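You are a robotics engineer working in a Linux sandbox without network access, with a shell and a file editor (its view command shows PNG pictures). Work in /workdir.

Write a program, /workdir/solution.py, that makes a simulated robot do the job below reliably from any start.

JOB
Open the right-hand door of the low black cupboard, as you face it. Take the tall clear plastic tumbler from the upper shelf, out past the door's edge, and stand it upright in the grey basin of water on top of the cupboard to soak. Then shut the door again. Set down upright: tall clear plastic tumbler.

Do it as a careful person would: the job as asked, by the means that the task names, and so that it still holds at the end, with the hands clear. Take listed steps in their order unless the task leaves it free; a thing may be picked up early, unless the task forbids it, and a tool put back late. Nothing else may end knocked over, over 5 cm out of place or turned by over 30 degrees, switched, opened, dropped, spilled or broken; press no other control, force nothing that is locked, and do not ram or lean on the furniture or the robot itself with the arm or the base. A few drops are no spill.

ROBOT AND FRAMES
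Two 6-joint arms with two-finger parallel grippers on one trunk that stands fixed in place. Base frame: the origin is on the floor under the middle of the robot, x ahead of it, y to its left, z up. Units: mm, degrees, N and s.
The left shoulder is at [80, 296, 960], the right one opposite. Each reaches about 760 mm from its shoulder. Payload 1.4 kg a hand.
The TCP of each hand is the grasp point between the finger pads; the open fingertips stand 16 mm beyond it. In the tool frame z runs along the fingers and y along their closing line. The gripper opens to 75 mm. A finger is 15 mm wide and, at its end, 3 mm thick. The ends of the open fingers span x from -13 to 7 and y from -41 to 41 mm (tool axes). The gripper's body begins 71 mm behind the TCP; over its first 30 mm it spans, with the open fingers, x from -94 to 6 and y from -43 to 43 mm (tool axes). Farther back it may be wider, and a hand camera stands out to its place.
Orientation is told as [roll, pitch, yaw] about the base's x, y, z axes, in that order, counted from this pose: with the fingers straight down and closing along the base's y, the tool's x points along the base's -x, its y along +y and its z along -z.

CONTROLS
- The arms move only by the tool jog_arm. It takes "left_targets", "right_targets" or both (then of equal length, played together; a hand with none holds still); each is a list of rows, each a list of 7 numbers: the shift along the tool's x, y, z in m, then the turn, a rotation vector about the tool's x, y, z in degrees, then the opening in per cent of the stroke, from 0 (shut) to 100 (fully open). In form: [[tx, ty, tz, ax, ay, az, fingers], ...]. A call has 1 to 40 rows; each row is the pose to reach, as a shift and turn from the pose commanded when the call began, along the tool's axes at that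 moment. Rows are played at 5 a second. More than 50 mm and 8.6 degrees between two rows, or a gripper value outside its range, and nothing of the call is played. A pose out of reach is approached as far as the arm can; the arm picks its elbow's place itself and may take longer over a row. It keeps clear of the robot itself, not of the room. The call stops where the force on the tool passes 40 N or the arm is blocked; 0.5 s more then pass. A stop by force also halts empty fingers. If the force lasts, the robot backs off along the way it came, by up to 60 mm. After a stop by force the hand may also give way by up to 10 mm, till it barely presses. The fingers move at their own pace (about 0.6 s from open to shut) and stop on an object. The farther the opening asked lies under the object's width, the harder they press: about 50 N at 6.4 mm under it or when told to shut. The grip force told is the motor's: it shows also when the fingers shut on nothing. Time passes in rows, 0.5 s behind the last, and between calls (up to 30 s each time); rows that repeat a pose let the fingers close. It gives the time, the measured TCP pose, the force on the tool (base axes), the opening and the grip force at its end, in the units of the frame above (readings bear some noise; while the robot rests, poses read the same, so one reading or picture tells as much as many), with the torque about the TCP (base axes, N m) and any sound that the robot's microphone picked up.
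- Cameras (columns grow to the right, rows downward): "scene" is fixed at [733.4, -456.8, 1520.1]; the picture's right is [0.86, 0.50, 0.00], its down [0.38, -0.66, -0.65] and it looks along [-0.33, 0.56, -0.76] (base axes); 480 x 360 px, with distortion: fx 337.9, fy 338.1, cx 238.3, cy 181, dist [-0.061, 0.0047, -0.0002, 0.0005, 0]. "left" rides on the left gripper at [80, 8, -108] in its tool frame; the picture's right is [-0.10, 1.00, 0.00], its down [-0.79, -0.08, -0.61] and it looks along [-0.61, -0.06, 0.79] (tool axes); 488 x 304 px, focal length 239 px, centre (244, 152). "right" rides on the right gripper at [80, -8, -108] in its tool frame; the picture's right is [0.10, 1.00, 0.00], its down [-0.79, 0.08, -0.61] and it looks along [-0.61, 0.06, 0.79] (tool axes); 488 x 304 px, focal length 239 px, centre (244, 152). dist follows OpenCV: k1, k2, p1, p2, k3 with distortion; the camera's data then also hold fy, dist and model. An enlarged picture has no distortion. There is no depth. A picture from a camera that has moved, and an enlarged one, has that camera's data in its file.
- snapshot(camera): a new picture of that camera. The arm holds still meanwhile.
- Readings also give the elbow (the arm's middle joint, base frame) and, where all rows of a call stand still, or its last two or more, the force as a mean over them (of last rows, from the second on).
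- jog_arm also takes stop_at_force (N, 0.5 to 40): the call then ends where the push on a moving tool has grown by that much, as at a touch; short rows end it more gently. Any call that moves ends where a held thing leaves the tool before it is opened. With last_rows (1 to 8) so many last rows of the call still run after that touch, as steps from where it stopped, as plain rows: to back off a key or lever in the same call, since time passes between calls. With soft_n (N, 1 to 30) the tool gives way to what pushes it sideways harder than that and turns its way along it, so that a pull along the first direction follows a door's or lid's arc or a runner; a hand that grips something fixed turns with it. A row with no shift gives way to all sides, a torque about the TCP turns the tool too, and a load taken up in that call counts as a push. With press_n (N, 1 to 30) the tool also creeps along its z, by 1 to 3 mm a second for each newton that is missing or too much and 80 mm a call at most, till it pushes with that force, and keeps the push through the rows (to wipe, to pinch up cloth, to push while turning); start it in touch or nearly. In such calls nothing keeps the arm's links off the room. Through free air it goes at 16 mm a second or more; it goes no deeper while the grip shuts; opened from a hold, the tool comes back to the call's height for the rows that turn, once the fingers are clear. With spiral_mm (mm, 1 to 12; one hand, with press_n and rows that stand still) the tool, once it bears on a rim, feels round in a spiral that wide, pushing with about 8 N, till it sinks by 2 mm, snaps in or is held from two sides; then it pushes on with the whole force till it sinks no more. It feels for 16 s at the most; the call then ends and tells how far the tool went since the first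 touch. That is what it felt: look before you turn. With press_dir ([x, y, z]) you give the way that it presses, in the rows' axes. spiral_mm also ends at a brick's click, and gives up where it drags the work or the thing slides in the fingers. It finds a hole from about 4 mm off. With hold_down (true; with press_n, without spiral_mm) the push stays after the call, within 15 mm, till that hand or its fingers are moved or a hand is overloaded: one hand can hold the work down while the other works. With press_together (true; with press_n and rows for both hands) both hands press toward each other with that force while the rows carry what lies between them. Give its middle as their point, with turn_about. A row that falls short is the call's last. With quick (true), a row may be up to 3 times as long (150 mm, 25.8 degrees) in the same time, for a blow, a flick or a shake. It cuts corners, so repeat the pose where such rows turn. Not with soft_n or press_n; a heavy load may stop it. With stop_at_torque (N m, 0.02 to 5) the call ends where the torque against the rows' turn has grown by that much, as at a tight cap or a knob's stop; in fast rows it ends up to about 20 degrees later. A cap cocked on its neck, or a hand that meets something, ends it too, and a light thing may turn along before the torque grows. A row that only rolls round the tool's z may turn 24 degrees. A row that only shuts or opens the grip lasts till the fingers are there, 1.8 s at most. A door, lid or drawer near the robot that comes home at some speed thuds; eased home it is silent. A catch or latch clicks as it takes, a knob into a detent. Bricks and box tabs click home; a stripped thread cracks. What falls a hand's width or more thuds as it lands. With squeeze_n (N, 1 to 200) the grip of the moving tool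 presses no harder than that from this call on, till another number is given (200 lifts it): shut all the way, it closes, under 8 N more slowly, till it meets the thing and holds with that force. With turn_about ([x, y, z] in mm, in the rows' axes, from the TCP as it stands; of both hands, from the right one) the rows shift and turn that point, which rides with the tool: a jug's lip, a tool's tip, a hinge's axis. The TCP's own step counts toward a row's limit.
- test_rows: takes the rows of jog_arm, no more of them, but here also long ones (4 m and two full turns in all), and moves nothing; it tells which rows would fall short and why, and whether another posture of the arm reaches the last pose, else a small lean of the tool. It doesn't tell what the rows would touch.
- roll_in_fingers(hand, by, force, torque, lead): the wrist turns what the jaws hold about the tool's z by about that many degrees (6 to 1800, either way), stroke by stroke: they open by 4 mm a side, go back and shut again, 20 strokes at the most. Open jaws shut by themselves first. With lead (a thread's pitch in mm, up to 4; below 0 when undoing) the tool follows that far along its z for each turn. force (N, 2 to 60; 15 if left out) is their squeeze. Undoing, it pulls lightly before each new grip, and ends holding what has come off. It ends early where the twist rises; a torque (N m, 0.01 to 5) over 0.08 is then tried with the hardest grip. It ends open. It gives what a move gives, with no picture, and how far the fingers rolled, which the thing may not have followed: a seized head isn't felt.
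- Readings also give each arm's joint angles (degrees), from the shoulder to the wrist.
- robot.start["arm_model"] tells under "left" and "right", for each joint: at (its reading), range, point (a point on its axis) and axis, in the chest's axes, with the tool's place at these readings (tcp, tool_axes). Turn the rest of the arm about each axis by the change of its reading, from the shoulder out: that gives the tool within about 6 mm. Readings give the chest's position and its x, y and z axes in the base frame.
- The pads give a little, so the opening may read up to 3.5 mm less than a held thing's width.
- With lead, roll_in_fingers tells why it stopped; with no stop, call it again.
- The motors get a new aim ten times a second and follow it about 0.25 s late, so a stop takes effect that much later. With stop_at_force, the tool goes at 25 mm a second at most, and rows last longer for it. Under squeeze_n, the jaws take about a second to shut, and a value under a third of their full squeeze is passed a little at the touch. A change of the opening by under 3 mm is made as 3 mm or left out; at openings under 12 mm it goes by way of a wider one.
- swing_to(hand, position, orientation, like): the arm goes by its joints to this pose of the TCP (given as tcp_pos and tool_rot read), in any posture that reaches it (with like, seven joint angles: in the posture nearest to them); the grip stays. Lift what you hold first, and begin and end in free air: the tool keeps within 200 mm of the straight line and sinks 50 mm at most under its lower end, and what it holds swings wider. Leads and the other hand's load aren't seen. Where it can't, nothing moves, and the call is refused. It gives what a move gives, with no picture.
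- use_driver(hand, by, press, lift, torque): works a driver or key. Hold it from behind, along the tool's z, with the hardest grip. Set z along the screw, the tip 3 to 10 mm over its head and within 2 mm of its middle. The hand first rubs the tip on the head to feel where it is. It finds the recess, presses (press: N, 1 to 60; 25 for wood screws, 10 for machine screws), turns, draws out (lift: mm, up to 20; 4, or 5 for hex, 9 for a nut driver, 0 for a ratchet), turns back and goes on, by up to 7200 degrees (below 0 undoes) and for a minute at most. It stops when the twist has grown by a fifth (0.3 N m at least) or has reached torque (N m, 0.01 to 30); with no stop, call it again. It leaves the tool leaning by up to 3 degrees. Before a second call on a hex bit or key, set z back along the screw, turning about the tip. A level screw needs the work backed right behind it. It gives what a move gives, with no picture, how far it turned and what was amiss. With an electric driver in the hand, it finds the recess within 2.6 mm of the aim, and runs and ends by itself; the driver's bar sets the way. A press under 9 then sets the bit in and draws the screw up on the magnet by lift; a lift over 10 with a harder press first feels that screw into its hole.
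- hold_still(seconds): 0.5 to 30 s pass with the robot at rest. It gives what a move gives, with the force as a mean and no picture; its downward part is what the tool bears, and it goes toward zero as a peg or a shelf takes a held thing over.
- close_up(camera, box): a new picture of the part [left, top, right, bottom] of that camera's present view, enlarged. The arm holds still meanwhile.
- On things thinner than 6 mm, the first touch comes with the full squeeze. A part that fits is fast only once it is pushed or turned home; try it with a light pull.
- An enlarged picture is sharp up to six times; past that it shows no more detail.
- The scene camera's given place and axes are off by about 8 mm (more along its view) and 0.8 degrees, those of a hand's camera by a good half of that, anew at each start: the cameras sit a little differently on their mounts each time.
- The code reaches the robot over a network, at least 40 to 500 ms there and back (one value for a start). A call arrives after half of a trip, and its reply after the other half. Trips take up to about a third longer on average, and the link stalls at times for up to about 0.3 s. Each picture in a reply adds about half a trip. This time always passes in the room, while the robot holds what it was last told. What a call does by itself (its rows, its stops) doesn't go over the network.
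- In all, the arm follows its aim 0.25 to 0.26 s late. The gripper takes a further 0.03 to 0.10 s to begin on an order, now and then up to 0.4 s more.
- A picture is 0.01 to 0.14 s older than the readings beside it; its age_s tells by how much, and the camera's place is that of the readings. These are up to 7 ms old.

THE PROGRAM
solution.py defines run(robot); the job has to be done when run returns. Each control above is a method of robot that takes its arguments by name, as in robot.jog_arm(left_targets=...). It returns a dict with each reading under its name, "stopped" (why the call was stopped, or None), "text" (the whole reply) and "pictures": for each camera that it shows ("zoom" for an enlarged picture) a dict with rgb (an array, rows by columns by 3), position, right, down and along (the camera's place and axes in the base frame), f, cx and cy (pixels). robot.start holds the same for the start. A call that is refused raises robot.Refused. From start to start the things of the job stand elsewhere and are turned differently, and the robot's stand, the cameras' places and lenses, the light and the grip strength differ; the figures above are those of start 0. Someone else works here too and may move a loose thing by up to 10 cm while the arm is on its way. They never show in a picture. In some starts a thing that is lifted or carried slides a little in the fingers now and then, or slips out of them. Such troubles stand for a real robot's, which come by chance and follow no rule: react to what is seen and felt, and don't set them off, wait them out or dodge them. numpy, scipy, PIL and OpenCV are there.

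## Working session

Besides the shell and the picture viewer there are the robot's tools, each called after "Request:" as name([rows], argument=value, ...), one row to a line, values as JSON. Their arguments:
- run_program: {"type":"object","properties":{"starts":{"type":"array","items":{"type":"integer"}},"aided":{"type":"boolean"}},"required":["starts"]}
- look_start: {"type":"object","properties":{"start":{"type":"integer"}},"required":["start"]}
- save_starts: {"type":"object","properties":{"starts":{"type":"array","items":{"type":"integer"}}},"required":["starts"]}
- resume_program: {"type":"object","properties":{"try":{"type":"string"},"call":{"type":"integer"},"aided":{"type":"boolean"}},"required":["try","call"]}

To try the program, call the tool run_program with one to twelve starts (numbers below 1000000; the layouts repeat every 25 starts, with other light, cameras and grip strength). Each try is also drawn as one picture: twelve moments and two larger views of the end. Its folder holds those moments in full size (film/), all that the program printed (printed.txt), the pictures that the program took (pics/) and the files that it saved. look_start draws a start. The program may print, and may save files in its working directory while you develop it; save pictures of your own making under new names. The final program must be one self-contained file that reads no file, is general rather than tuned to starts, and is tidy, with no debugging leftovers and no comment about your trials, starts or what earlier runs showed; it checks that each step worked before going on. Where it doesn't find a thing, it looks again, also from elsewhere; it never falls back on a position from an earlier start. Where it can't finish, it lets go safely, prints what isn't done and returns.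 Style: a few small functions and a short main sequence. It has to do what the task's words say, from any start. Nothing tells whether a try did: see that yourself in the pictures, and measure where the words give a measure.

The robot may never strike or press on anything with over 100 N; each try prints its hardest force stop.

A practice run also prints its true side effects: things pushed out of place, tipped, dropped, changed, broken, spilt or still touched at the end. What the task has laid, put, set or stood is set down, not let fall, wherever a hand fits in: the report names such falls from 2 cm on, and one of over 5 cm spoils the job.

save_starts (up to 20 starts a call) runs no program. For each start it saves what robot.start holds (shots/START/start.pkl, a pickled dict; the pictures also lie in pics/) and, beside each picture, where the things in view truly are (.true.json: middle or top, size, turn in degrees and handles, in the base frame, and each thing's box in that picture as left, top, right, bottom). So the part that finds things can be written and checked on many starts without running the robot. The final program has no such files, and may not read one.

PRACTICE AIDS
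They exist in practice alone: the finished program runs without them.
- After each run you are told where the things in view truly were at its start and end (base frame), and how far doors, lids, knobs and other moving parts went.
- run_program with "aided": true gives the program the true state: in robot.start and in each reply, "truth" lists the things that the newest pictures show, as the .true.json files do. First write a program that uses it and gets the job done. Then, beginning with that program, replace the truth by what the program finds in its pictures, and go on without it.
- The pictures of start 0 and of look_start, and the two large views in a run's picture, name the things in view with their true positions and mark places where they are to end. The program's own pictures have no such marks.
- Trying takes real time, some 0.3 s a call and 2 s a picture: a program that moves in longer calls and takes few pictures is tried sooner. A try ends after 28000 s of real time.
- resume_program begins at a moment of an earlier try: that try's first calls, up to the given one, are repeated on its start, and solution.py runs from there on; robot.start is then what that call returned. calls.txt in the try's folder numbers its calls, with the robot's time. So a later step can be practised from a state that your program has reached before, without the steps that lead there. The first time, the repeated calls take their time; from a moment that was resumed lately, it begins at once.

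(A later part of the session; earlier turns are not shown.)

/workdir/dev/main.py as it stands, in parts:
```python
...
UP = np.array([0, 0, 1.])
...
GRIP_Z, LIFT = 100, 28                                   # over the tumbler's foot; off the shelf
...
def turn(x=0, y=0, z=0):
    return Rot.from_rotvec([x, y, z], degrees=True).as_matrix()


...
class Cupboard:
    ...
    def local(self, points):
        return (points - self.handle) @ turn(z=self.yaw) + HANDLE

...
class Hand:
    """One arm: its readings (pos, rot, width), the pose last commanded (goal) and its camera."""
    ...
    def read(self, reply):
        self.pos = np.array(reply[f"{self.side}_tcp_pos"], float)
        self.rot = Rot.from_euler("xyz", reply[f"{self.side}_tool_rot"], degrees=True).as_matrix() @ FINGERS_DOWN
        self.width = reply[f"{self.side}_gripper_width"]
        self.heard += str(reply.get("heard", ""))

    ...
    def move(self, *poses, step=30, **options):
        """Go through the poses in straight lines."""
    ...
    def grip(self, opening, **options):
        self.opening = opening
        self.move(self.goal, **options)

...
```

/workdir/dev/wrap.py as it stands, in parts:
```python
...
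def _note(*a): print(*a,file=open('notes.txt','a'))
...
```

Request:
run_program(starts=[150,151,152,156,160,171])

```text
start 150: the program ran to its end; ended at 116 s after 85 calls; force stops 0; side effects: none; picture: runs/024_start150/film.png
truly, at the start (base frame, mm): right black cupboard door middle [499.0, 189.0, 441.0], turned to 0.0 degrees (shut 0.0, open 108.0); water basin top [731.0, 311.0, 804.0], turned 156.0 degrees; carton front flap middle [397.0, 466.0, 998.0], turned to -0.0 degrees (shut 0.0, open 200.0); carton right flap middle [467.0, 434.0, 994.0], turned to -0.0 degrees (shut 0.0, open 200.0); spares carton middle [431.0, 488.0, 896.0], turned -57.0 degrees; carton back flap middle [465.0, 510.0, 998.0], turned to -0.0 degrees (shut 0.0, open 200.0)
truly, at the end (base frame, mm): right black cupboard door middle [498.0, 189.0, 441.0], turned to 0.0 degrees (shut 0.0, open 108.0); tall tumbler middle [769.0, 290.0, 874.0], turned -85.0 degrees; water basin top [736.0, 309.0, 804.0], turned 158.0 degrees; carton front flap middle [397.0, 466.0, 998.0], turned to -0.0 degrees (shut 0.0, open 200.0); carton right flap middle [467.0, 434.0, 994.0], turned to -0.0 degrees (shut 0.0, open 200.0); carton back flap middle [465.0, 510.0, 998.0], turned to -0.0 degrees (shut 0.0, open 200.0); spares carton middle [431.0, 488.0, 896.0], turned -57.0 degrees; left black cupboard door middle [217.0, 470.0, 441.0], turned to 0.0 degrees (shut 0.0, open 108.0)
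truly, parts that move: right black cupboard door turns from 0 (shut) to 108 (open) degrees: 0 at the start, 0 to 89 on the way, 0 at the end; carton front flap turns from 0 (shut) to 200 (open) degrees: -0 at the start, -0 to -0 on the way, -0 at the end; carton right flap turns from 0 (shut) to 200 (open) degrees: -0 at the start, -0 to -0 on the way, -0 at the end; carton back flap turns from 0 (shut) to 200 (open) degrees: -0 at the start, -0 to -0 on the way, -0 at the end; left black cupboard door turns from 0 (shut) to 108 (open) degrees: 0 at the start, 0 to 0 on the way, 0 at the end

start 151: the program ran to its end; ended at 150 s after 100 calls; force stops 0; side effects: none; picture: runs/024_start151/film.png
truly, at the start (base frame, mm): right black cupboard door middle [534.0, 224.0, 441.0], turned to 0.0 degrees (shut 0.0, open 108.0); carton front flap middle [433.0, 501.0, 998.0], turned to -0.0 degrees (shut 0.0, open 200.0); carton right flap middle [502.0, 469.0, 994.0], turned to -0.0 degrees (shut 0.0, open 200.0); spares carton middle [467.0, 523.0, 896.0], turned -57.0 degrees; carton back flap middle [501.0, 545.0, 998.0], turned to -0.0 degrees (shut 0.0, open 200.0); water basin middle [646.0, 352.0, 829.0], turned 167.0 degrees
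truly, at the end (base frame, mm): right black cupboard door middle [534.0, 224.0, 441.0], turned to 0.0 degrees (shut 0.0, open 108.0); tall tumbler middle [652.0, 349.0, 874.0], turned -47.0 degrees; water basin top [646.0, 352.0, 804.0], turned 167.0 degrees; carton front flap middle [433.0, 501.0, 998.0], turned to -0.0 degrees (shut 0.0, open 200.0); carton right flap middle [502.0, 469.0, 994.0], turned to -0.0 degrees (shut 0.0, open 200.0); carton back flap middle [501.0, 545.0, 998.0], turned to -0.0 degrees (shut 0.0, open 200.0); spares carton middle [467.0, 523.0, 896.0], turned -57.0 degrees; water basin middle [646.0, 352.0, 829.0], turned 167.0 degrees; left black cupboard door middle [252.0, 506.0, 441.0], turned to 0.0 degrees (shut 0.0, open 108.0)
truly, parts that move: right black cupboard door turns from 0 (shut) to 108 (open) degrees: 0 at the start, 0 to 89.3 on the way, 0 at the end; carton front flap turns from 0 (shut) to 200 (open) degrees: -0 at the start, -0 to -0 on the way, -0 at the end; carton right flap turns from 0 (shut) to 200 (open) degrees: -0 at the start, -0 to -0 on the way, -0 at the end; carton back flap turns from 0 (shut) to 200 (open) degrees: -0 at the start, -0 to -0 on the way, -0 at the end; left black cupboard door turns from 0 (shut) to 108 (open) degrees: 0 at the start, 0 to 0 on the way, 0 at the end

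start 152: the program ran to its end; ended at 159 s after 98 calls; force stops 0; side effects: none; picture: runs/024_start152/film.png
truly, at the start (base frame, mm): right black cupboard door middle [499.0, 189.0, 441.0], turned to 0.0 degrees (shut 0.0, open 108.0); water basin top [654.0, 239.0, 804.0], turned -18.0 degrees; carton front flap middle [397.0, 466.0, 998.0], turned to -0.0 degrees (shut 0.0, open 200.0); carton right flap middle [467.0, 434.0, 994.0], turned to -0.0 degrees (shut 0.0, open 200.0); spares carton middle [431.0, 488.0, 896.0], turned -57.0 degrees; carton back flap middle [465.0, 510.0, 998.0], turned to -0.0 degrees (shut 0.0, open 200.0); water basin middle [654.0, 239.0, 829.0], turned -18.0 degrees
truly, at the end (base frame, mm): right black cupboard door middle [498.0, 189.0, 441.0], turned to 0.0 degrees (shut 0.0, open 108.0); tall tumbler middle [672.0, 224.0, 874.0], turned -56.0 degrees; water basin top [654.0, 239.0, 804.0], turned -18.0 degrees; carton front flap middle [397.0, 466.0, 998.0], turned to -0.0 degrees (shut 0.0, open 200.0); carton right flap middle [467.0, 434.0, 994.0], turned to -0.0 degrees (shut 0.0, open 200.0); carton back flap middle [465.0, 510.0, 998.0], turned to -0.0 degrees (shut 0.0, open 200.0); spares carton middle [431.0, 488.0, 896.0], turned -57.0 degrees; water basin middle [654.0, 239.0, 829.0], turned -18.0 degrees; left black cupboard door middle [217.0, 470.0, 441.0], turned to 0.0 degrees (shut 0.0, open 108.0)
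truly, parts that move: right black cupboard door turns from 0 (shut) to 108 (open) degrees: 0 at the start, 0 to 87.2 on the way, 0 at the end; carton front flap turns from 0 (shut) to 200 (open) degrees: -0 at the start, -0 to -0 on the way, -0 at the end; carton right flap turns from 0 (shut) to 200 (open) degrees: -0 at the start, -0 to -0 on the way, -0 at the end; carton back flap turns from 0 (shut) to 200 (open) degrees: -0 at the start, -0 to -0 on the way, -0 at the end; left black cupboard door turns from 0 (shut) to 108 (open) degrees: 0 at the start, 0 to 0 on the way, 0 at the end

start 156: the program ran to its end; ended at 147 s after 99 calls; force stops 0; side effects: none; picture: runs/024_start156/film.png
truly, at the start (base frame, mm): right black cupboard door middle [569.0, 118.0, 441.0], turned to 0.0 degrees (shut 0.0, open 108.0); water basin top [787.0, 246.0, 804.0], turned 28.0 degrees; carton front flap middle [468.0, 395.0, 998.0], turned to -0.0 degrees (shut 0.0, open 200.0); carton right flap middle [537.0, 363.0, 994.0], turned to -0.0 degrees (shut 0.0, open 200.0); spares carton middle [502.0, 417.0, 896.0], turned -57.0 degrees; carton back flap middle [536.0, 440.0, 998.0], turned to -0.0 degrees (shut 0.0, open 200.0)
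truly, at the end (base frame, mm): right black cupboard door middle [569.0, 118.0, 441.0], turned to 0.0 degrees (shut 0.0, open 108.0); tall tumbler middle [766.0, 238.0, 874.0], turned -98.0 degrees; water basin top [787.0, 246.0, 804.0], turned 28.0 degrees; carton front flap middle [468.0, 395.0, 998.0], turned to -0.0 degrees (shut 0.0, open 200.0); carton right flap middle [537.0, 363.0, 994.0], turned to -0.0 degrees (shut 0.0, open 200.0); carton back flap middle [536.0, 440.0, 998.0], turned to -0.0 degrees (shut 0.0, open 200.0); spares carton middle [502.0, 417.0, 896.0], turned -57.0 degrees; left black cupboard door middle [287.0, 400.0, 441.0], turned to 0.0 degrees (shut 0.0, open 108.0)
truly, parts that move: right black cupboard door turns from 0 (shut) to 108 (open) degrees: 0 at the start, 0 to 89.2 on the way, 0 at the end; carton front flap turns from 0 (shut) to 200 (open) degrees: -0 at the start, -0 to -0 on the way, -0 at the end; carton right flap turns from 0 (shut) to 200 (open) degrees: -0 at the start, -0 to -0 on the way, -0 at the end; carton back flap turns from 0 (shut) to 200 (open) degrees: -0 at the start, -0 to -0 on the way, -0 at the end; left black cupboard door turns from 0 (shut) to 108 (open) degrees: 0 at the start, 0 to 0 on the way, 0 at the end

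start 160: the program ran to its end; ended at 125 s after 82 calls; force stops 0; side effects: none; picture: runs/024_start160/film.png
truly, at the start (base frame, mm): right black cupboard door middle [499.0, 189.0, 441.0], turned to 0.0 degrees (shut 0.0, open 108.0); carton front flap middle [397.0, 466.0, 998.0], turned to -0.0 degrees (shut 0.0, open 200.0); carton right flap middle [467.0, 434.0, 994.0], turned to -0.0 degrees (shut 0.0, open 200.0); spares carton middle [431.0, 488.0, 896.0], turned -57.0 degrees; carton back flap middle [465.0, 510.0, 998.0], turned to -0.0 degrees (shut 0.0, open 200.0); water basin middle [696.0, 236.0, 829.0], turned 168.0 degrees
truly, at the end (base frame, mm): right black cupboard door middle [498.0, 189.0, 441.0], turned to 0.0 degrees (shut 0.0, open 108.0); tall tumbler middle [732.0, 223.0, 874.0], turned -85.0 degrees; water basin top [696.0, 236.0, 804.0], turned 168.0 degrees; carton front flap middle [397.0, 466.0, 998.0], turned to -0.0 degrees (shut 0.0, open 200.0); carton right flap middle [467.0, 434.0, 994.0], turned to -0.0 degrees (shut 0.0, open 200.0); carton back flap middle [465.0, 510.0, 998.0], turned to -0.0 degrees (shut 0.0, open 200.0); spares carton middle [431.0, 488.0, 896.0], turned -57.0 degrees; left black cupboard door middle [217.0, 470.0, 441.0], turned to -0.0 degrees (shut 0.0, open 108.0); water basin middle [696.0, 236.0, 829.0], turned 168.0 degrees
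truly, parts that move: right black cupboard door turns from 0 (shut) to 108 (open) degrees: 0 at the start, 0 to 89.5 on the way, 0 at the end; carton front flap turns from 0 (shut) to 200 (open) degrees: -0 at the start, -0 to -0 on the way, -0 at the end; carton right flap turns from 0 (shut) to 200 (open) degrees: -0 at the start, -0 to -0 on the way, -0 at the end; carton back flap turns from 0 (shut) to 200 (open) degrees: -0 at the start, -0 to -0 on the way, -0 at the end; left black cupboard door turns from 0 (shut) to 108 (open) degrees: 0 at the start, 0 to 0 on the way, -0 at the end

start 171: the program ran to its end; ended at 144 s after 97 calls; force stops 0; side effects: none; picture: runs/024_start171/film.png
truly, at the start (base frame, mm): right black cupboard door middle [463.0, 224.0, 441.0], turned to 0.0 degrees (shut 0.0, open 108.0); water basin top [612.0, 307.0, 804.0], turned 141.0 degrees; carton right flap middle [431.0, 469.0, 994.0], turned to -0.0 degrees (shut 0.0, open 200.0); carton front flap middle [362.0, 501.0, 998.0], turned to -0.0 degrees (shut 0.0, open 200.0); spares carton middle [396.0, 523.0, 896.0], turned -57.0 degrees; carton back flap middle [430.0, 545.0, 998.0], turned to -0.0 degrees (shut 0.0, open 200.0); water basin middle [612.0, 307.0, 829.0], turned 141.0 degrees
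truly, at the end (base frame, mm): right black cupboard door middle [463.0, 224.0, 441.0], turned to 0.0 degrees (shut 0.0, open 108.0); tall tumbler middle [623.0, 318.0, 874.0], turned -45.0 degrees; water basin top [615.0, 307.0, 804.0], turned 141.0 degrees; carton right flap middle [431.0, 469.0, 994.0], turned to -0.0 degrees (shut 0.0, open 200.0); carton front flap middle [362.0, 501.0, 998.0], turned to -0.0 degrees (shut 0.0, open 200.0); carton back flap middle [430.0, 545.0, 998.0], turned to -0.0 degrees (shut 0.0, open 200.0); spares carton middle [396.0, 523.0, 896.0], turned -57.0 degrees; water basin middle [615.0, 307.0, 829.0], turned 141.0 degrees; left black cupboard door middle [181.0, 506.0, 441.0], turned to 0.0 degrees (shut 0.0, open 108.0)
truly, parts that move: right black cupboard door turns from 0 (shut) to 108 (open) degrees: 0 at the start, 0 to 88.4 on the way, 0 at the end; carton right flap turns from 0 (shut) to 200 (open) degrees: -0 at the start, -0 to -0 on the way, -0 at the end; carton front flap turns from 0 (shut) to 200 (open) degrees: -0 at the start, -0 to -0 on the way, -0 at the end; carton back flap turns from 0 (shut) to 200 (open) degrees: -0 at the start, -0 to -0 on the way, -0 at the end; left black cupboard door turns from 0 (shut) to 108 (open) degrees: 0 at the start, 0 to 0 on the way, 0 at the end
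```

```bash
cd /workdir; grep -h FAULT runs/024*/notes.txt; python dev/rep.py '024*' | cut -c1-260
```

```text
    FAULT basin {'kind': 'basin', 'd': np.int64(45), 'dir': -24.643382564867267, 'nb': 2}
    FAULT basin {'kind': 'basin', 'd': np.int64(90), 'dir': -123.18189598676194, 'nb': 2}
    FAULT basin {'kind': 'basin', 'd': np.int64(90), 'dir': -129.37173804751131, 'nb': 2}
    FAULT basin {'kind': 'basin', 'd': np.int64(55), 'dir': 4.242164661783335, 'nb': 2}
    FAULT basin {'kind': 'basin', 'd': np.int64(45), 'dir': -15.6873418723751, 'nb': 2}
    FAULT basin {'kind': 'basin', 'd': np.int64(55), 'dir': -7.186633862871588, 'nb': 2}
024_start150 find_cD:73 calibrF:82,89 grip_hD:78,64 find_bB:77,75 find_tF:55 close_T:63,72,72,73,67 held_tT:54,41 check_B:66 check_T:46
       plan [45.2 20. 0. ] local [ 66. 262. 446.] hinge [624. 56. 0.] yaw 45.2
      width 55.5..55.9 stems [90, 91] tilts [[-1.0, 6.0], [-0.0, 6.0]]
      shut calls 7 click at [6]
024_start151 find_cD:73 calibrF:85,87 grip_hD:82,65 find_bB:80,78,78 find_tF:54 close_T:64,67,75,77,70 held_tT:59,52,59,48 check_B:78 check_T:47
       plan [45.2 20. 0. ] local [ 56. 237. 454.] hinge [666. 86. 0.] yaw 45.2
      width 55.9..55.9 stems [99, 100, 99, 100] tilts [[-0.0, -0.0], [-1.0, 1.0], [-0.0, -0.0], [1.0, 0.0]]
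      shut calls 8 click at [7]
024_start152 find_cD:72 calibrF:82,88 grip_hD:66,59 find_bB:77,58,58 find_tF:56 close_T:63,69,74,73,66 held_tT:55,56,56,52 check_B:81 check_T:47
       plan [45. 20. 0.] local [ 56. 260. 451.] hinge [612. 59. 0.] yaw 45.0
      width 56.2..56.6 stems [115, 116, 116, 116] tilts [[-1.0, 0.0], [-1.0, 1.0], [-1.0, 0.0], [1.0, 1.0]]
      shut calls 8 click at [7]
024_start156 find_cD:71 calibrF:77,88 grip_hD:73,61 find_bB:73,76,70 find_tF:54 close_T:62,73,73,73,68 held_tT:58,52,58,49 check_B:77 check_T:50
       plan [45.2 16. 0. ] local [ 56. 262. 451.] hinge [695. -11. 0.] yaw 45.2
       47 stand_in_basin t79 l [ 779. 188. 1009.] hd -3 pt 16 err [-59. -58. 9.] 2 F [-11. 1. -2.] w 55.9 ['left hand out of reach, approached as far as the arm can: row 3 (row 3: the arm is stretched; short by 5.0 mm and 0.0 
       49 lower_until_it t80 l [ 780. 189. 1001.] hd -3 pt 17 err [-61. -56. 12.] 2 F [-4. 2. -1.] w 55.9 ['left hand out of reach, approached as far as the arm can: row 1 (row 1: the arm is stretched; short by 26.0 mm and 1.0
       50 lower_until_it t81 l [ 780. 190. 1000.] hd -3 pt 17 err [-61. -55. 16.] 1 F [ 4. -2. -1.] w 55.9 ['left hand out of reach, approached as far as the arm can: row 1 (row 1: the arm is stretched; short by 25.0 mm and 0.
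       51 lower_until_it t82 l [780. 192. 998.] hd -3 pt 17 err [-61. -53. 19.] 1 F [ 0. -1. -0.] w 55.9 ['left hand out of reach, approached as far as the arm can: row 1 (row 1: the arm is stretched; short by 25.0 mm and 0.0 
       52 lower_until_it t83 l [780. 193. 986.] hd -3 pt 18 err [-61. -51. 12.] 0 F [-1. 0. -0.] w 55.9 ['left hand out of reach, approached as far as the arm can: row 1 (row 1: the arm is stretched; short by 25.0 mm and 0.0 d
      width 55.8..55.9 stems [99, 103, 100, 99] tilts [[-1.0, 3.0], [-0.0, 3.0], [-0.0, 6.0], [1.0, 11.0]]
      shut calls 7 click at [6]
024_start160 find_cD:71 calibrF:85,88 grip_hD:78,65 find_bB:75,62 find_tF:50 close_T:57,80,78,77,68 held_tT:48,47 check_B:66 check_T:48
       plan [72.4 16. 5. ] local [ 66. 351. 453.] hinge [627. 53. 0.] yaw 45.4
      width 55.9..56.1 stems [94, 97] tilts [[1.0, 2.0], [0.0, 4.0]]
      shut calls 8 click at [7]
024_start171 find_cD:73 calibrF:86,87 grip_hD:71,64 find_bB:81,79,81 find_tF:57 close_T:65,72,75,79,68 held_tT:59,46,60,48 check_B:84 check_T:49
       plan [44.5 20. 0. ] local [ 55. 262. 458.] hinge [591. 83. 0.] yaw 44.5
      width 56.1..56.1 stems [101, 102, 100, 102] tilts [[-0.0, -1.0], [2.0, -1.0], [1.0, -2.0], [0.0, -0.0]]
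      shut calls 8 click at [7]
```

```bash
cd /workdir; cat > dev/fault.py <<'E'


# ======== development: made-up errors, to exercise the recovery branches
_run2=run;_ft=find_tumbler;_S={};_shift=Hand.shift
def find_tumbler(hand,cupboard):
    p=_ft(hand,cupboard);_S['nt']=_S.get('nt',0)+1
    if _S['nt']==1 and _S['kind']=='place':
        p=p.copy();l=cupboard.local(p[:3]);p[:3]+=turn(z=cupboard.yaw)@[_S['dx'],_S['dy']*(1 if l[1]<230 else -1),0];_note('    FAULT',_S)
    return p
def _sh(self,v,**o):
    _shift(self,v,**o)
    if _S['kind']=='lose' and self.side=='left' and not _S.get('done') and np.allclose(v,LIFT*UP):
        _S['done']=1;_note('    FAULT',_S);self.grip(85);self.move(self.goal,self.goal,self.goal)
        _S['w']=self.width
Hand.shift=_sh
def run(robot):
    g=np.random.default_rng(int(abs(sum(robot.start['left_joint angles'])+sum(robot.start['left_ft_force']))*1000))
    _S.update(kind=g.choice(['place','place','lose']),dx=g.choice([-30,0,40]),dy=g.choice([50,90]))
    _run2(robot)
E
cat dev/main.py dev/wrap.py dev/fault.py > solution.py; python -c "import ast;ast.parse(open('solution.py').read())"
```

```text
(no output)
```

Request:
run_program(starts=[153,154,157,165,166,169])

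```text
start 153: the program ran to its end; ended at 154 s after 104 calls; force stops 0; side effects: none; picture: runs/025_start153/film.png
truly, at the start (base frame, mm): right black cupboard door middle [569.0, 118.0, 441.0], turned to 0.0 degrees (shut 0.0, open 108.0); water basin top [669.0, 221.0, 804.0], turned -132.0 degrees; carton front flap middle [468.0, 395.0, 998.0], turned to -0.0 degrees (shut 0.0, open 200.0); carton right flap middle [537.0, 363.0, 994.0], turned to -0.0 degrees (shut 0.0, open 200.0); spares carton middle [502.0, 417.0, 896.0], turned -57.0 degrees; carton back flap middle [536.0, 440.0, 998.0], turned to -0.0 degrees (shut 0.0, open 200.0); water basin middle [669.0, 221.0, 829.0], turned -132.0 degrees
truly, at the end (base frame, mm): right black cupboard door middle [569.0, 118.0, 441.0], turned to 0.0 degrees (shut 0.0, open 108.0); tall tumbler middle [665.0, 219.0, 874.0], turned -17.0 degrees; water basin top [669.0, 221.0, 804.0], turned -132.0 degrees; carton front flap middle [468.0, 395.0, 998.0], turned to -0.0 degrees (shut 0.0, open 200.0); carton right flap middle [537.0, 363.0, 994.0], turned to -0.0 degrees (shut 0.0, open 200.0); carton back flap middle [536.0, 440.0, 998.0], turned to -0.0 degrees (shut 0.0, open 200.0); spares carton middle [502.0, 417.0, 896.0], turned -57.0 degrees; water basin middle [669.0, 221.0, 829.0], turned -132.0 degrees; left black cupboard door middle [287.0, 400.0, 441.0], turned to 0.0 degrees (shut 0.0, open 108.0)
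truly, parts that move: right black cupboard door turns from 0 (shut) to 108 (open) degrees: 0 at the start, 0 to 90.5 on the way, 0 at the end; carton front flap turns from 0 (shut) to 200 (open) degrees: -0 at the start, -0 to -0 on the way, -0 at the end; carton right flap turns from 0 (shut) to 200 (open) degrees: -0 at the start, -0 to -0 on the way, -0 at the end; carton back flap turns from 0 (shut) to 200 (open) degrees: -0 at the start, -0 to -0 on the way, -0 at the end; left black cupboard door turns from 0 (shut) to 108 (open) degrees: 0 at the start, 0 to 0 on the way, 0 at the end

start 154: the program ran to its end; ended at 125 s after 88 calls; force stops 0; side effects: none; picture: runs/025_start154/film.png
truly, at the start (base frame, mm): right black cupboard door middle [569.0, 188.0, 441.0], turned to 0.0 degrees (shut 0.0, open 108.0); carton front flap middle [468.0, 466.0, 998.0], turned to -0.0 degrees (shut 0.0, open 200.0); carton right flap middle [537.0, 433.0, 994.0], turned to -0.0 degrees (shut 0.0, open 200.0); spares carton middle [502.0, 488.0, 896.0], turned -57.0 degrees; carton back flap middle [536.0, 510.0, 998.0], turned to -0.0 degrees (shut 0.0, open 200.0)
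truly, at the end (base frame, mm): right black cupboard door middle [569.0, 188.0, 441.0], turned to 0.0 degrees (shut 0.0, open 108.0); tall tumbler middle [734.0, 364.0, 874.0], turned 55.0 degrees; water basin top [736.0, 360.0, 804.0], turned 102.0 degrees; carton front flap middle [468.0, 466.0, 998.0], turned to -0.0 degrees (shut 0.0, open 200.0); carton right flap middle [537.0, 433.0, 994.0], turned to -0.0 degrees (shut 0.0, open 200.0); carton back flap middle [536.0, 510.0, 998.0], turned to -0.0 degrees (shut 0.0, open 200.0); spares carton middle [502.0, 488.0, 896.0], turned -57.0 degrees; left black cupboard door middle [287.0, 470.0, 441.0], turned to 0.0 degrees (shut 0.0, open 108.0)
truly, parts that move: right black cupboard door turns from 0 (shut) to 108 (open) degrees: 0 at the start, 0 to 88.2 on the way, 0 at the end; carton front flap turns from 0 (shut) to 200 (open) degrees: -0 at the start, -0 to -0 on the way, -0 at the end; carton right flap turns from 0 (shut) to 200 (open) degrees: -0 at the start, -0 to -0 on the way, -0 at the end; carton back flap turns from 0 (shut) to 200 (open) degrees: -0 at the start, -0 to -0 on the way, -0 at the end; left black cupboard door turns from 0 (shut) to 108 (open) degrees: 0 at the start, 0 to 0 on the way, 0 at the end

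start 157: the program ran to its end; ended at 145 s after 86 calls; force stops 0; side effects: none; picture: runs/025_start157/film.png
truly, at the start (base frame, mm): right black cupboard door middle [499.0, 188.0, 441.0], turned to 0.0 degrees (shut 0.0, open 108.0); water basin top [628.0, 238.0, 804.0], turned -126.0 degrees; carton front flap middle [397.0, 466.0, 998.0], turned to -0.0 degrees (shut 0.0, open 200.0); carton right flap middle [467.0, 433.0, 994.0], turned to -0.0 degrees (shut 0.0, open 200.0); spares carton middle [431.0, 488.0, 896.0], turned -57.0 degrees; carton back flap middle [465.0, 510.0, 998.0], turned to -0.0 degrees (shut 0.0, open 200.0); water basin middle [628.0, 238.0, 829.0], turned -126.0 degrees
truly, at the end (base frame, mm): right black cupboard door middle [499.0, 188.0, 441.0], turned to 0.0 degrees (shut 0.0, open 108.0); tall tumbler middle [622.0, 239.0, 874.0], turned -81.0 degrees; water basin top [628.0, 238.0, 804.0], turned -126.0 degrees; carton front flap middle [397.0, 466.0, 998.0], turned to -0.0 degrees (shut 0.0, open 200.0); carton right flap middle [467.0, 433.0, 994.0], turned to -0.0 degrees (shut 0.0, open 200.0); carton back flap middle [465.0, 510.0, 998.0], turned to -0.0 degrees (shut 0.0, open 200.0); spares carton middle [431.0, 488.0, 896.0], turned -57.0 degrees; water basin middle [628.0, 238.0, 829.0], turned -126.0 degrees; left black cupboard door middle [217.0, 470.0, 441.0], turned to -0.0 degrees (shut 0.0, open 108.0)
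truly, parts that move: right black cupboard door turns from 0 (shut) to 108 (open) degrees: 0 at the start, 0 to 89.3 on the way, 0 at the end; carton front flap turns from 0 (shut) to 200 (open) degrees: -0 at the start, -0 to -0 on the way, -0 at the end; carton right flap turns from 0 (shut) to 200 (open) degrees: -0 at the start, -0 to -0 on the way, -0 at the end; carton back flap turns from 0 (shut) to 200 (open) degrees: -0 at the start, -0 to -0 on the way, -0 at the end; left black cupboard door turns from 0 (shut) to 108 (open) degrees: 0 at the start, 0 to 0 on the way, -0 at the end

start 165: the program ran to its end; ended at 147 s after 85 calls; force stops 0; side effects: tall glass tipped; tall glass was dropped, not set down; picture: runs/025_start165/film.png
truly, at the start (base frame, mm): right black cupboard door middle [534.0, 153.0, 441.0], turned to 0.0 degrees (shut 0.0, open 108.0); water basin top [737.0, 229.0, 804.0], turned -89.0 degrees; carton front flap middle [432.0, 431.0, 998.0], turned to -0.0 degrees (shut 0.0, open 200.0); carton right flap middle [502.0, 398.0, 994.0], turned to -0.0 degrees (shut 0.0, open 200.0); spares carton middle [467.0, 453.0, 896.0], turned -57.0 degrees; carton back flap middle [501.0, 475.0, 998.0], turned to -0.0 degrees (shut 0.0, open 200.0)
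truly, at the end (base frame, mm): right black cupboard door middle [534.0, 153.0, 441.0], turned to 0.0 degrees (shut 0.0, open 108.0); tall tumbler middle [234.0, 131.0, 27.0], turned 20.0 degrees; water basin top [737.0, 229.0, 804.0], turned -89.0 degrees; carton front flap middle [432.0, 431.0, 998.0], turned to -0.0 degrees (shut 0.0, open 200.0); carton right flap middle [502.0, 398.0, 994.0], turned to -0.0 degrees (shut 0.0, open 200.0); carton back flap middle [501.0, 475.0, 998.0], turned to -0.0 degrees (shut 0.0, open 200.0); spares carton middle [467.0, 453.0, 896.0], turned -57.0 degrees; paper cup middle [575.0, 323.0, 505.0], turned -68.0 degrees; left black cupboard door middle [252.0, 435.0, 441.0], turned to 0.0 degrees (shut 0.0, open 108.0); water basin middle [737.0, 229.0, 829.0], turned -89.0 degrees
truly, parts that move: right black cupboard door turns from 0 (shut) to 108 (open) degrees: 0 at the start, 0 to 88.1 on the way, 0 at the end; carton front flap turns from 0 (shut) to 200 (open) degrees: -0 at the start, -0 to -0 on the way, -0 at the end; carton right flap turns from 0 (shut) to 200 (open) degrees: -0 at the start, -0 to -0 on the way, -0 at the end; carton back flap turns from 0 (shut) to 200 (open) degrees: -0 at the start, -0 to -0 on the way, -0 at the end; left black cupboard door turns from 0 (shut) to 108 (open) degrees: 0 at the start, 0 to 0 on the way, 0 at the end
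Not done: standing the tumbler in the basin (no tumbler was seen standing on the shelf)

start 166: the program ran to its end; ended at 142 s after 90 calls; force stops 0; side effects: none; picture: runs/025_start166/film.png
truly, at the start (base frame, mm): right black cupboard door middle [499.0, 259.0, 441.0], turned to 0.0 degrees (shut 0.0, open 108.0); water basin top [610.0, 298.0, 804.0], turned -4.0 degrees; carton front flap middle [397.0, 537.0, 998.0], turned to -0.0 degrees (shut 0.0, open 200.0); carton right flap middle [467.0, 504.0, 994.0], turned to -0.0 degrees (shut 0.0, open 200.0); spares carton middle [431.0, 559.0, 896.0], turned -57.0 degrees; carton back flap middle [465.0, 581.0, 998.0], turned to -0.0 degrees (shut 0.0, open 200.0); water basin middle [610.0, 298.0, 829.0], turned -4.0 degrees
truly, at the end (base frame, mm): right black cupboard door middle [499.0, 259.0, 441.0], turned to 0.0 degrees (shut 0.0, open 108.0); tall tumbler middle [608.0, 301.0, 874.0], turned -33.0 degrees; water basin top [610.0, 298.0, 804.0], turned -4.0 degrees; carton right flap middle [467.0, 504.0, 994.0], turned to -0.0 degrees (shut 0.0, open 200.0); carton front flap middle [397.0, 537.0, 998.0], turned to -0.0 degrees (shut 0.0, open 200.0); water basin middle [610.0, 298.0, 829.0], turned -4.0 degrees; carton back flap middle [465.0, 581.0, 998.0], turned to -0.0 degrees (shut 0.0, open 200.0); spares carton middle [431.0, 559.0, 896.0], turned -57.0 degrees; left black cupboard door middle [217.0, 541.0, 441.0], turned to 0.0 degrees (shut 0.0, open 108.0)
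truly, parts that move: right black cupboard door turns from 0 (shut) to 108 (open) degrees: 0 at the start, 0 to 89.8 on the way, 0 at the end; carton front flap turns from 0 (shut) to 200 (open) degrees: -0 at the start, -0 to -0 on the way, -0 at the end; carton right flap turns from 0 (shut) to 200 (open) degrees: -0 at the start, -0 to -0 on the way, -0 at the end; carton back flap turns from 0 (shut) to 200 (open) degrees: -0 at the start, -0 to -0 on the way, -0 at the end; left black cupboard door turns from 0 (shut) to 108 (open) degrees: 0 at the start, 0 to 0 on the way, 0 at the end

start 169: the program ran to its end; ended at 153 s after 87 calls; force stops 0; side effects: none; picture: runs/025_start169/film.png
truly, at the start (base frame, mm): right black cupboard door middle [499.0, 189.0, 441.0], turned to 0.0 degrees (shut 0.0, open 108.0); carton front flap middle [397.0, 466.0, 998.0], turned to -0.0 degrees (shut 0.0, open 200.0); carton right flap middle [467.0, 434.0, 994.0], turned to -0.0 degrees (shut 0.0, open 200.0); spares carton middle [431.0, 488.0, 896.0], turned -57.0 degrees; carton back flap middle [465.0, 510.0, 998.0], turned to -0.0 degrees (shut 0.0, open 200.0); water basin middle [698.0, 352.0, 829.0], turned 12.0 degrees
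truly, at the end (base frame, mm): right black cupboard door middle [498.0, 189.0, 441.0], turned to 0.0 degrees (shut 0.0, open 108.0); tall tumbler middle [693.0, 359.0, 874.0], turned 92.0 degrees; water basin top [698.0, 352.0, 804.0], turned 12.0 degrees; carton front flap middle [397.0, 466.0, 998.0], turned to -0.0 degrees (shut 0.0, open 200.0); carton right flap middle [467.0, 434.0, 994.0], turned to -0.0 degrees (shut 0.0, open 200.0); carton back flap middle [465.0, 510.0, 998.0], turned to -0.0 degrees (shut 0.0, open 200.0); spares carton middle [431.0, 488.0, 896.0], turned -57.0 degrees; left black cupboard door middle [217.0, 470.0, 441.0], turned to 0.0 degrees (shut 0.0, open 108.0)
truly, parts that move: right black cupboard door turns from 0 (shut) to 108 (open) degrees: 0 at the start, 0 to 89.5 on the way, 0 at the end; carton front flap turns from 0 (shut) to 200 (open) degrees: -0 at the start, -0 to -0 on the way, -0 at the end; carton right flap turns from 0 (shut) to 200 (open) degrees: -0 at the start, -0 to -0 on the way, -0 at the end; carton back flap turns from 0 (shut) to 200 (open) degrees: -0 at the start, -0 to -0 on the way, -0 at the end; left black cupboard door turns from 0 (shut) to 108 (open) degrees: 0 at the start, 0 to 0 on the way, 0 at the end
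```

```bash
cd /workdir; grep FAULT runs/025*/notes.txt | cut -c1-170; sed -n '/find_tumbler/,$p' runs/025_start165/notes.txt | sed 's/  */ /g' | cut -c1-190 | head -70
```

```text
runs/025_start153/notes.txt:    FAULT {'kind': np.str_('lose'), 'dx': np.int64(40), 'dy': np.int64(90), 'nt': 1, 'done': 1}
runs/025_start154/notes.txt:    FAULT {'kind': np.str_('place'), 'dx': np.int64(-30), 'dy': np.int64(50), 'nt': 1}
runs/025_start157/notes.txt:    FAULT {'kind': np.str_('place'), 'dx': np.int64(40), 'dy': np.int64(50), 'nt': 1}
runs/025_start165/notes.txt:    FAULT {'kind': np.str_('lose'), 'dx': np.int64(-30), 'dy': np.int64(50), 'nt': 1, 'done': 1}
runs/025_start166/notes.txt:    FAULT {'kind': np.str_('place'), 'dx': np.int64(-30), 'dy': np.int64(50), 'nt': 1}
runs/025_start169/notes.txt:    FAULT {'kind': np.str_('place'), 'dx': np.int64(-30), 'dy': np.int64(50), 'nt': 1}
 26 find_tumbler t42 l [408. 86. 612.] hd 44 pt 42 err [-1. -4. 2.] 1 F [-3. 2. 3.] w 75.0 
 fit calibrate ['FINGERTIPS'] q 0.89 [409.2 88.1 613.6 -0.4 -0.6 -0. ] -guess [1. 2. 1.]
 fit find_tumbler ['FAR_TUMBLER'] q 0.53 [621. 210.2 461.7 44.5 5.9 -4.8] -guess [ 12. -61. 13.]
 plan [44.5 16. 0. ] local [106. 168. 462.] hinge [663. 17. 0.] yaw 44.5
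 29 close_in t50 l [532. 124. 579.] hd 43 pt 36 err [-0. -2. 4.] 1 F [-5. 2. 4.] w 75.0 
 fit close_in ['TUMBLER'] q 0.57 [617.3 207.2 448.7 44.5 3.3 -1. ] -guess [ -4. -3. -13.]
 31 close_in t52 l [565. 153. 547.] hd 44 pt 20 err [ 1. -4. 3.] 1 F [-6. 2. 6.] w 75.0 
 fit close_in ['TUMBLER'] q 0.73 [615.7 207.2 450.2 44.5 3. -1.3] -guess [-2. 0. 2.]
 33 close_in t55 l [584. 177. 553.] hd 44 pt 19 err [ 1. -2. 5.] 1 F [-7. 2. 7.] w 75.0 
 fit close_in ['TUMBLER'] q 0.71 [614. 205.9 448.6 44.5 2.6 -0.5] -guess [-2. -1. -2.]
 35 close_in t57 l [598. 189. 548.] hd 44 pt 19 err [ 2. -2. 5.] 1 F [-2. -1. 5.] w 75.0 
 fit close_in ['TUMBLER'] q 0.70 [616.1 208.4 451.4 44.5 2.7 -0.7] -guess [2. 2. 3.]
 37 close_in t59 l [612. 205. 552.] hd 44 pt 19 err [ 1. -3. 5.] 0 F [-8. 4. 9.] w 75.0 
 fit close_in ['TUMBLER'] q 0.62 [614. 207.5 450. 44.5 2.7 -1.2] -guess [-2. -1. -1.]
 39 lift_out t62 l [613. 206. 552.] hd 44 pt 19 err [ 3. -2. 6.] 0 F [-4. 1. 4.] w 56.0 
 40 _sh t64 l [600. 211. 562.] hd 44 pt 20 err [-11. 3. -13.] 2 F [ 1. -0. -5.] w 56.0 
 FAULT {'kind': np.str_('lose'), 'dx': np.int64(-30), 'dy': np.int64(50), 'nt': 1, 'done': 1}
 41 _sh t65 l [600. 210. 563.] hd 45 pt 20 err [-10. 3. -12.] 2 F [-1. 1. -2.] w 64.0 
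 42 _sh t67 l [601. 210. 563.] hd 45 pt 20 err [-10. 3. -12.] 2 F [-1. 1. -2.] w 64.0 
 43 lift_out t70 l [529. 132. 569.] hd 45 pt 35 err [-4. 6. -6.] 1 F [ 1. 0. -2.] w 64.0 
 44 take_tumbler t71 l [529. 132. 569.] hd 45 pt 35 err [-4. 6. -6.] 1 F [ 2. -1. -4.] w 74.8 
 45 take_tumbler t77 l [408. 94. 604.] hd 45 pt 41 err [-1. 4. -6.] 1 F [ 2. -1. -3.] w 74.8 
 46 find_tumbler t78 l [408. 94. 604.] hd 45 pt 41 err [-1. 4. -6.] 1 F [ 2. -2. -3.] w 74.8 
 fit calibrate ['FINGERTIPS'] q 0.87 [407.8 94.1 605.3 0. -0.1 0. ] -guess [-0. 1. 1.]
 fit find_tumbler ['FAR_TUMBLER'] q 0.56 [577.1 191.4 451.2 44.5 3.9 -2.8] -guess [-32. -80. 2.]
 plan [44.5 20. 0. ] local [ 61. 185. 451.] hinge [663. 17. 0.] yaw 44.5
 49 close_in t85 l [488. 96. 575.] hd 43 pt 37 err [-1. -4. 3.] 1 F [-6. 4. 7.] w 74.8 
 fit close_in ['TUMBLER'] q 0.60 [576.4 194.4 446.8 44.5 3.1 -0.7] -guess [-1. 3. -4.]
 51 close_in t88 l [526. 143. 548.] hd 44 pt 23 err [ 1. -3. 5.] 1 F [-5. 2. 6.] w 74.8 
 fit close_in ['TUMBLER'] q 0.70 [578.8 196.7 450.6 44.5 3.5 -1.8] -guess [2. 2. 4.]
 53 close_in t90 l [547. 166. 552.] hd 44 pt 22 err [ 2. -2. 6.] 1 F [-2. 0. 4.] w 74.8 
 fit close_in ['TUMBLER'] q 0.69 [578.7 196.7 450.2 44.5 3.4 -1.3] -guess [-0. -0. -0.]
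 55 close_in t92 l [562. 178. 550.] hd 44 pt 22 err [ 2. -2. 5.] 1 F [-5. 1. 5.] w 74.8 
 fit close_in ['TUMBLER'] q 0.70 [578.6 197. 450.4 44.5 3.5 -1.4] -guess [-0. 0. 0.]
 57 close_in t95 l [575. 194. 550.] hd 44 pt 22 err [ 2. -2. 5.] 1 F [-4. 1. 5.] w 74.8 
 fit close_in ['TUMBLER'] q 0.60 [576.7 196.5 448.9 44.5 2.4 -0.4] -guess [-2. -1. -2.]
 59 lift_out t98 l [577. 194. 550.] hd 44 pt 22 err [ 4. -2. 5.] 1 F [ 3. -3. 0.] w 55.6 
 60 _sh t100 l [564. 200. 562.] hd 44 pt 23 err [ -9. 3. -12.] 2 F [ 3. -0. -4.] w 55.6 
 61 lift_out t104 l [501. 127. 564.] hd 45 pt 30 err [12. 28. -9.] 7 F [-3. 3. 2.] w 28.8 STOP stopped in row 11 (left hand): the held thing left the tool; the commanded pose is now the meas
 62 take_tumbler t105 l [500. 128. 564.] hd 45 pt 30 err [-1. 1. -1.] 0 F [ 1. 0. -0.] w 74.8 
 63 take_tumbler t110 l [407. 95. 604.] hd 45 pt 41 err [-2. 5. -6.] 1 F [ 1. 0. -2.] w 74.8 
 64 find_tumbler t111 l [407. 95. 604.] hd 45 pt 41 err [-2. 6. -6.] 1 F [ 1. -0. -3.] w 74.8 
 fit calibrate ['FINGERTIPS'] q 0.87 [406.6 95.4 604.3 -0.1 -0.2 -0.1] -guess [-0. 0. 0.]
 fit find_tumbler ['FAR_TUMBLER'] q 0.16 [583.8 224.3 448.5 44.5 -2.4 -3.1] -guess [-25. -47. -1.]
 67 find_tumbler t115 l [432. 67. 614.] hd 58 pt 42 err [ 2. -1. 4.] 1 F [-4. 7. 5.] w 74.8 
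 fit find_tumbler ['FAR_TUMBLER'] q 0.13 [558.8 316.3 452.9 44.5 -3.5 2.2] -guess [-50. 45. 4.]
 69 find_tumbler t117 l [435. 65. 604.] hd 35 pt 42 err [-2. 4. -6.] 1 F [ 4. -4. -4.] w 74.8 
 fit find_tumbler ['FAR_TUMBLER'] q 0.16 [601.6 357. 450.4 44.5 -2.1 -1. ] -guess [-7. 85. 1.]
 71 park t124 l [ 330. 250. 1116.] hd 11 pt 58 err [ 0. 0. -4.] 0 F [-1. -1. -3.] w 74.8 
 72 shut_door t125 r [ 434. -255. 672.] hd 86 pt 28 err [-6. 3. -8.] 3 F [-0. 1. -0.] w 17.8 
 73 shut_door t134 r [348. 192. 670.] hd 75 pt 22 err [ -6. 0. -10.] 1 F [-0. -3. 4.] w 17.8 
 74 shut_door t135 r [350. 196. 668.] hd 75 pt 23 err [ -6. -1. -12.] 2 F [-1. -5. 6.] w 17.8 
 75 shut_door t136 r [350. 196. 667.] hd 74 pt 23 err [ -8. -0. -13.] 2 F [-0. -3. 3.] w 17.8 
 76 shut_door t137 r [352. 201. 667.] hd 73 pt 22 err [ -8. 1. -13.] 2 F [-0. -5. 3.] w 17.8 
 77 shut_door t138 r [355. 203. 667.] hd 72 pt 22 err [ -8. -0. -13.] 2 F [-2. -5. 6.] w 17.8 
 78 shut_door t139 r [357. 207. 667.] hd 71 pt 22 err [ -8. -0. -13.] 2 F [-1. -3. 3.] w 17.8 
 79 shut_door t140 r [359. 211. 667.] hd 70 pt 22 err [ -8. -0. -13.] 2 F [ 1. -1. 3.] w 17.8 
 80 shut_door t141 r [361. 214. 667.] hd 69 pt 22 err [ -8. -1. -13.] 2 F [-1. -3. 2.] w 17.8 
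 81 shut_door t142 r [366. 219. 669.] hd 68 pt 22 err [ -6. 0. -11.] 1 F [ 0. -2. 3.] w 17.8 
 82 shut_door t143 r [370. 223. 670.] hd 67 pt 21 err [ -5. 1. -10.] 1 F [-1. -3. 5.] w 17.8 
 83 shut_door t144 r [377. 225. 671.] hd 66 pt 21 err [-0. -0. -9.] 1 F [-2. -5. 5.] w 18.0 ['heard: click']
 84 leave_handle t145 r [371. 227. 670.] hd 67 pt 21 err [ -6. 2. -10.] 1 F [-2. -2. 4.] w 34.0 
 85 _sh t147 r [325. 132. 670.] hd 67 pt 24 err [-13. -2. -25.] 4 F [ 1. 2. -4.] w 34.0 
```

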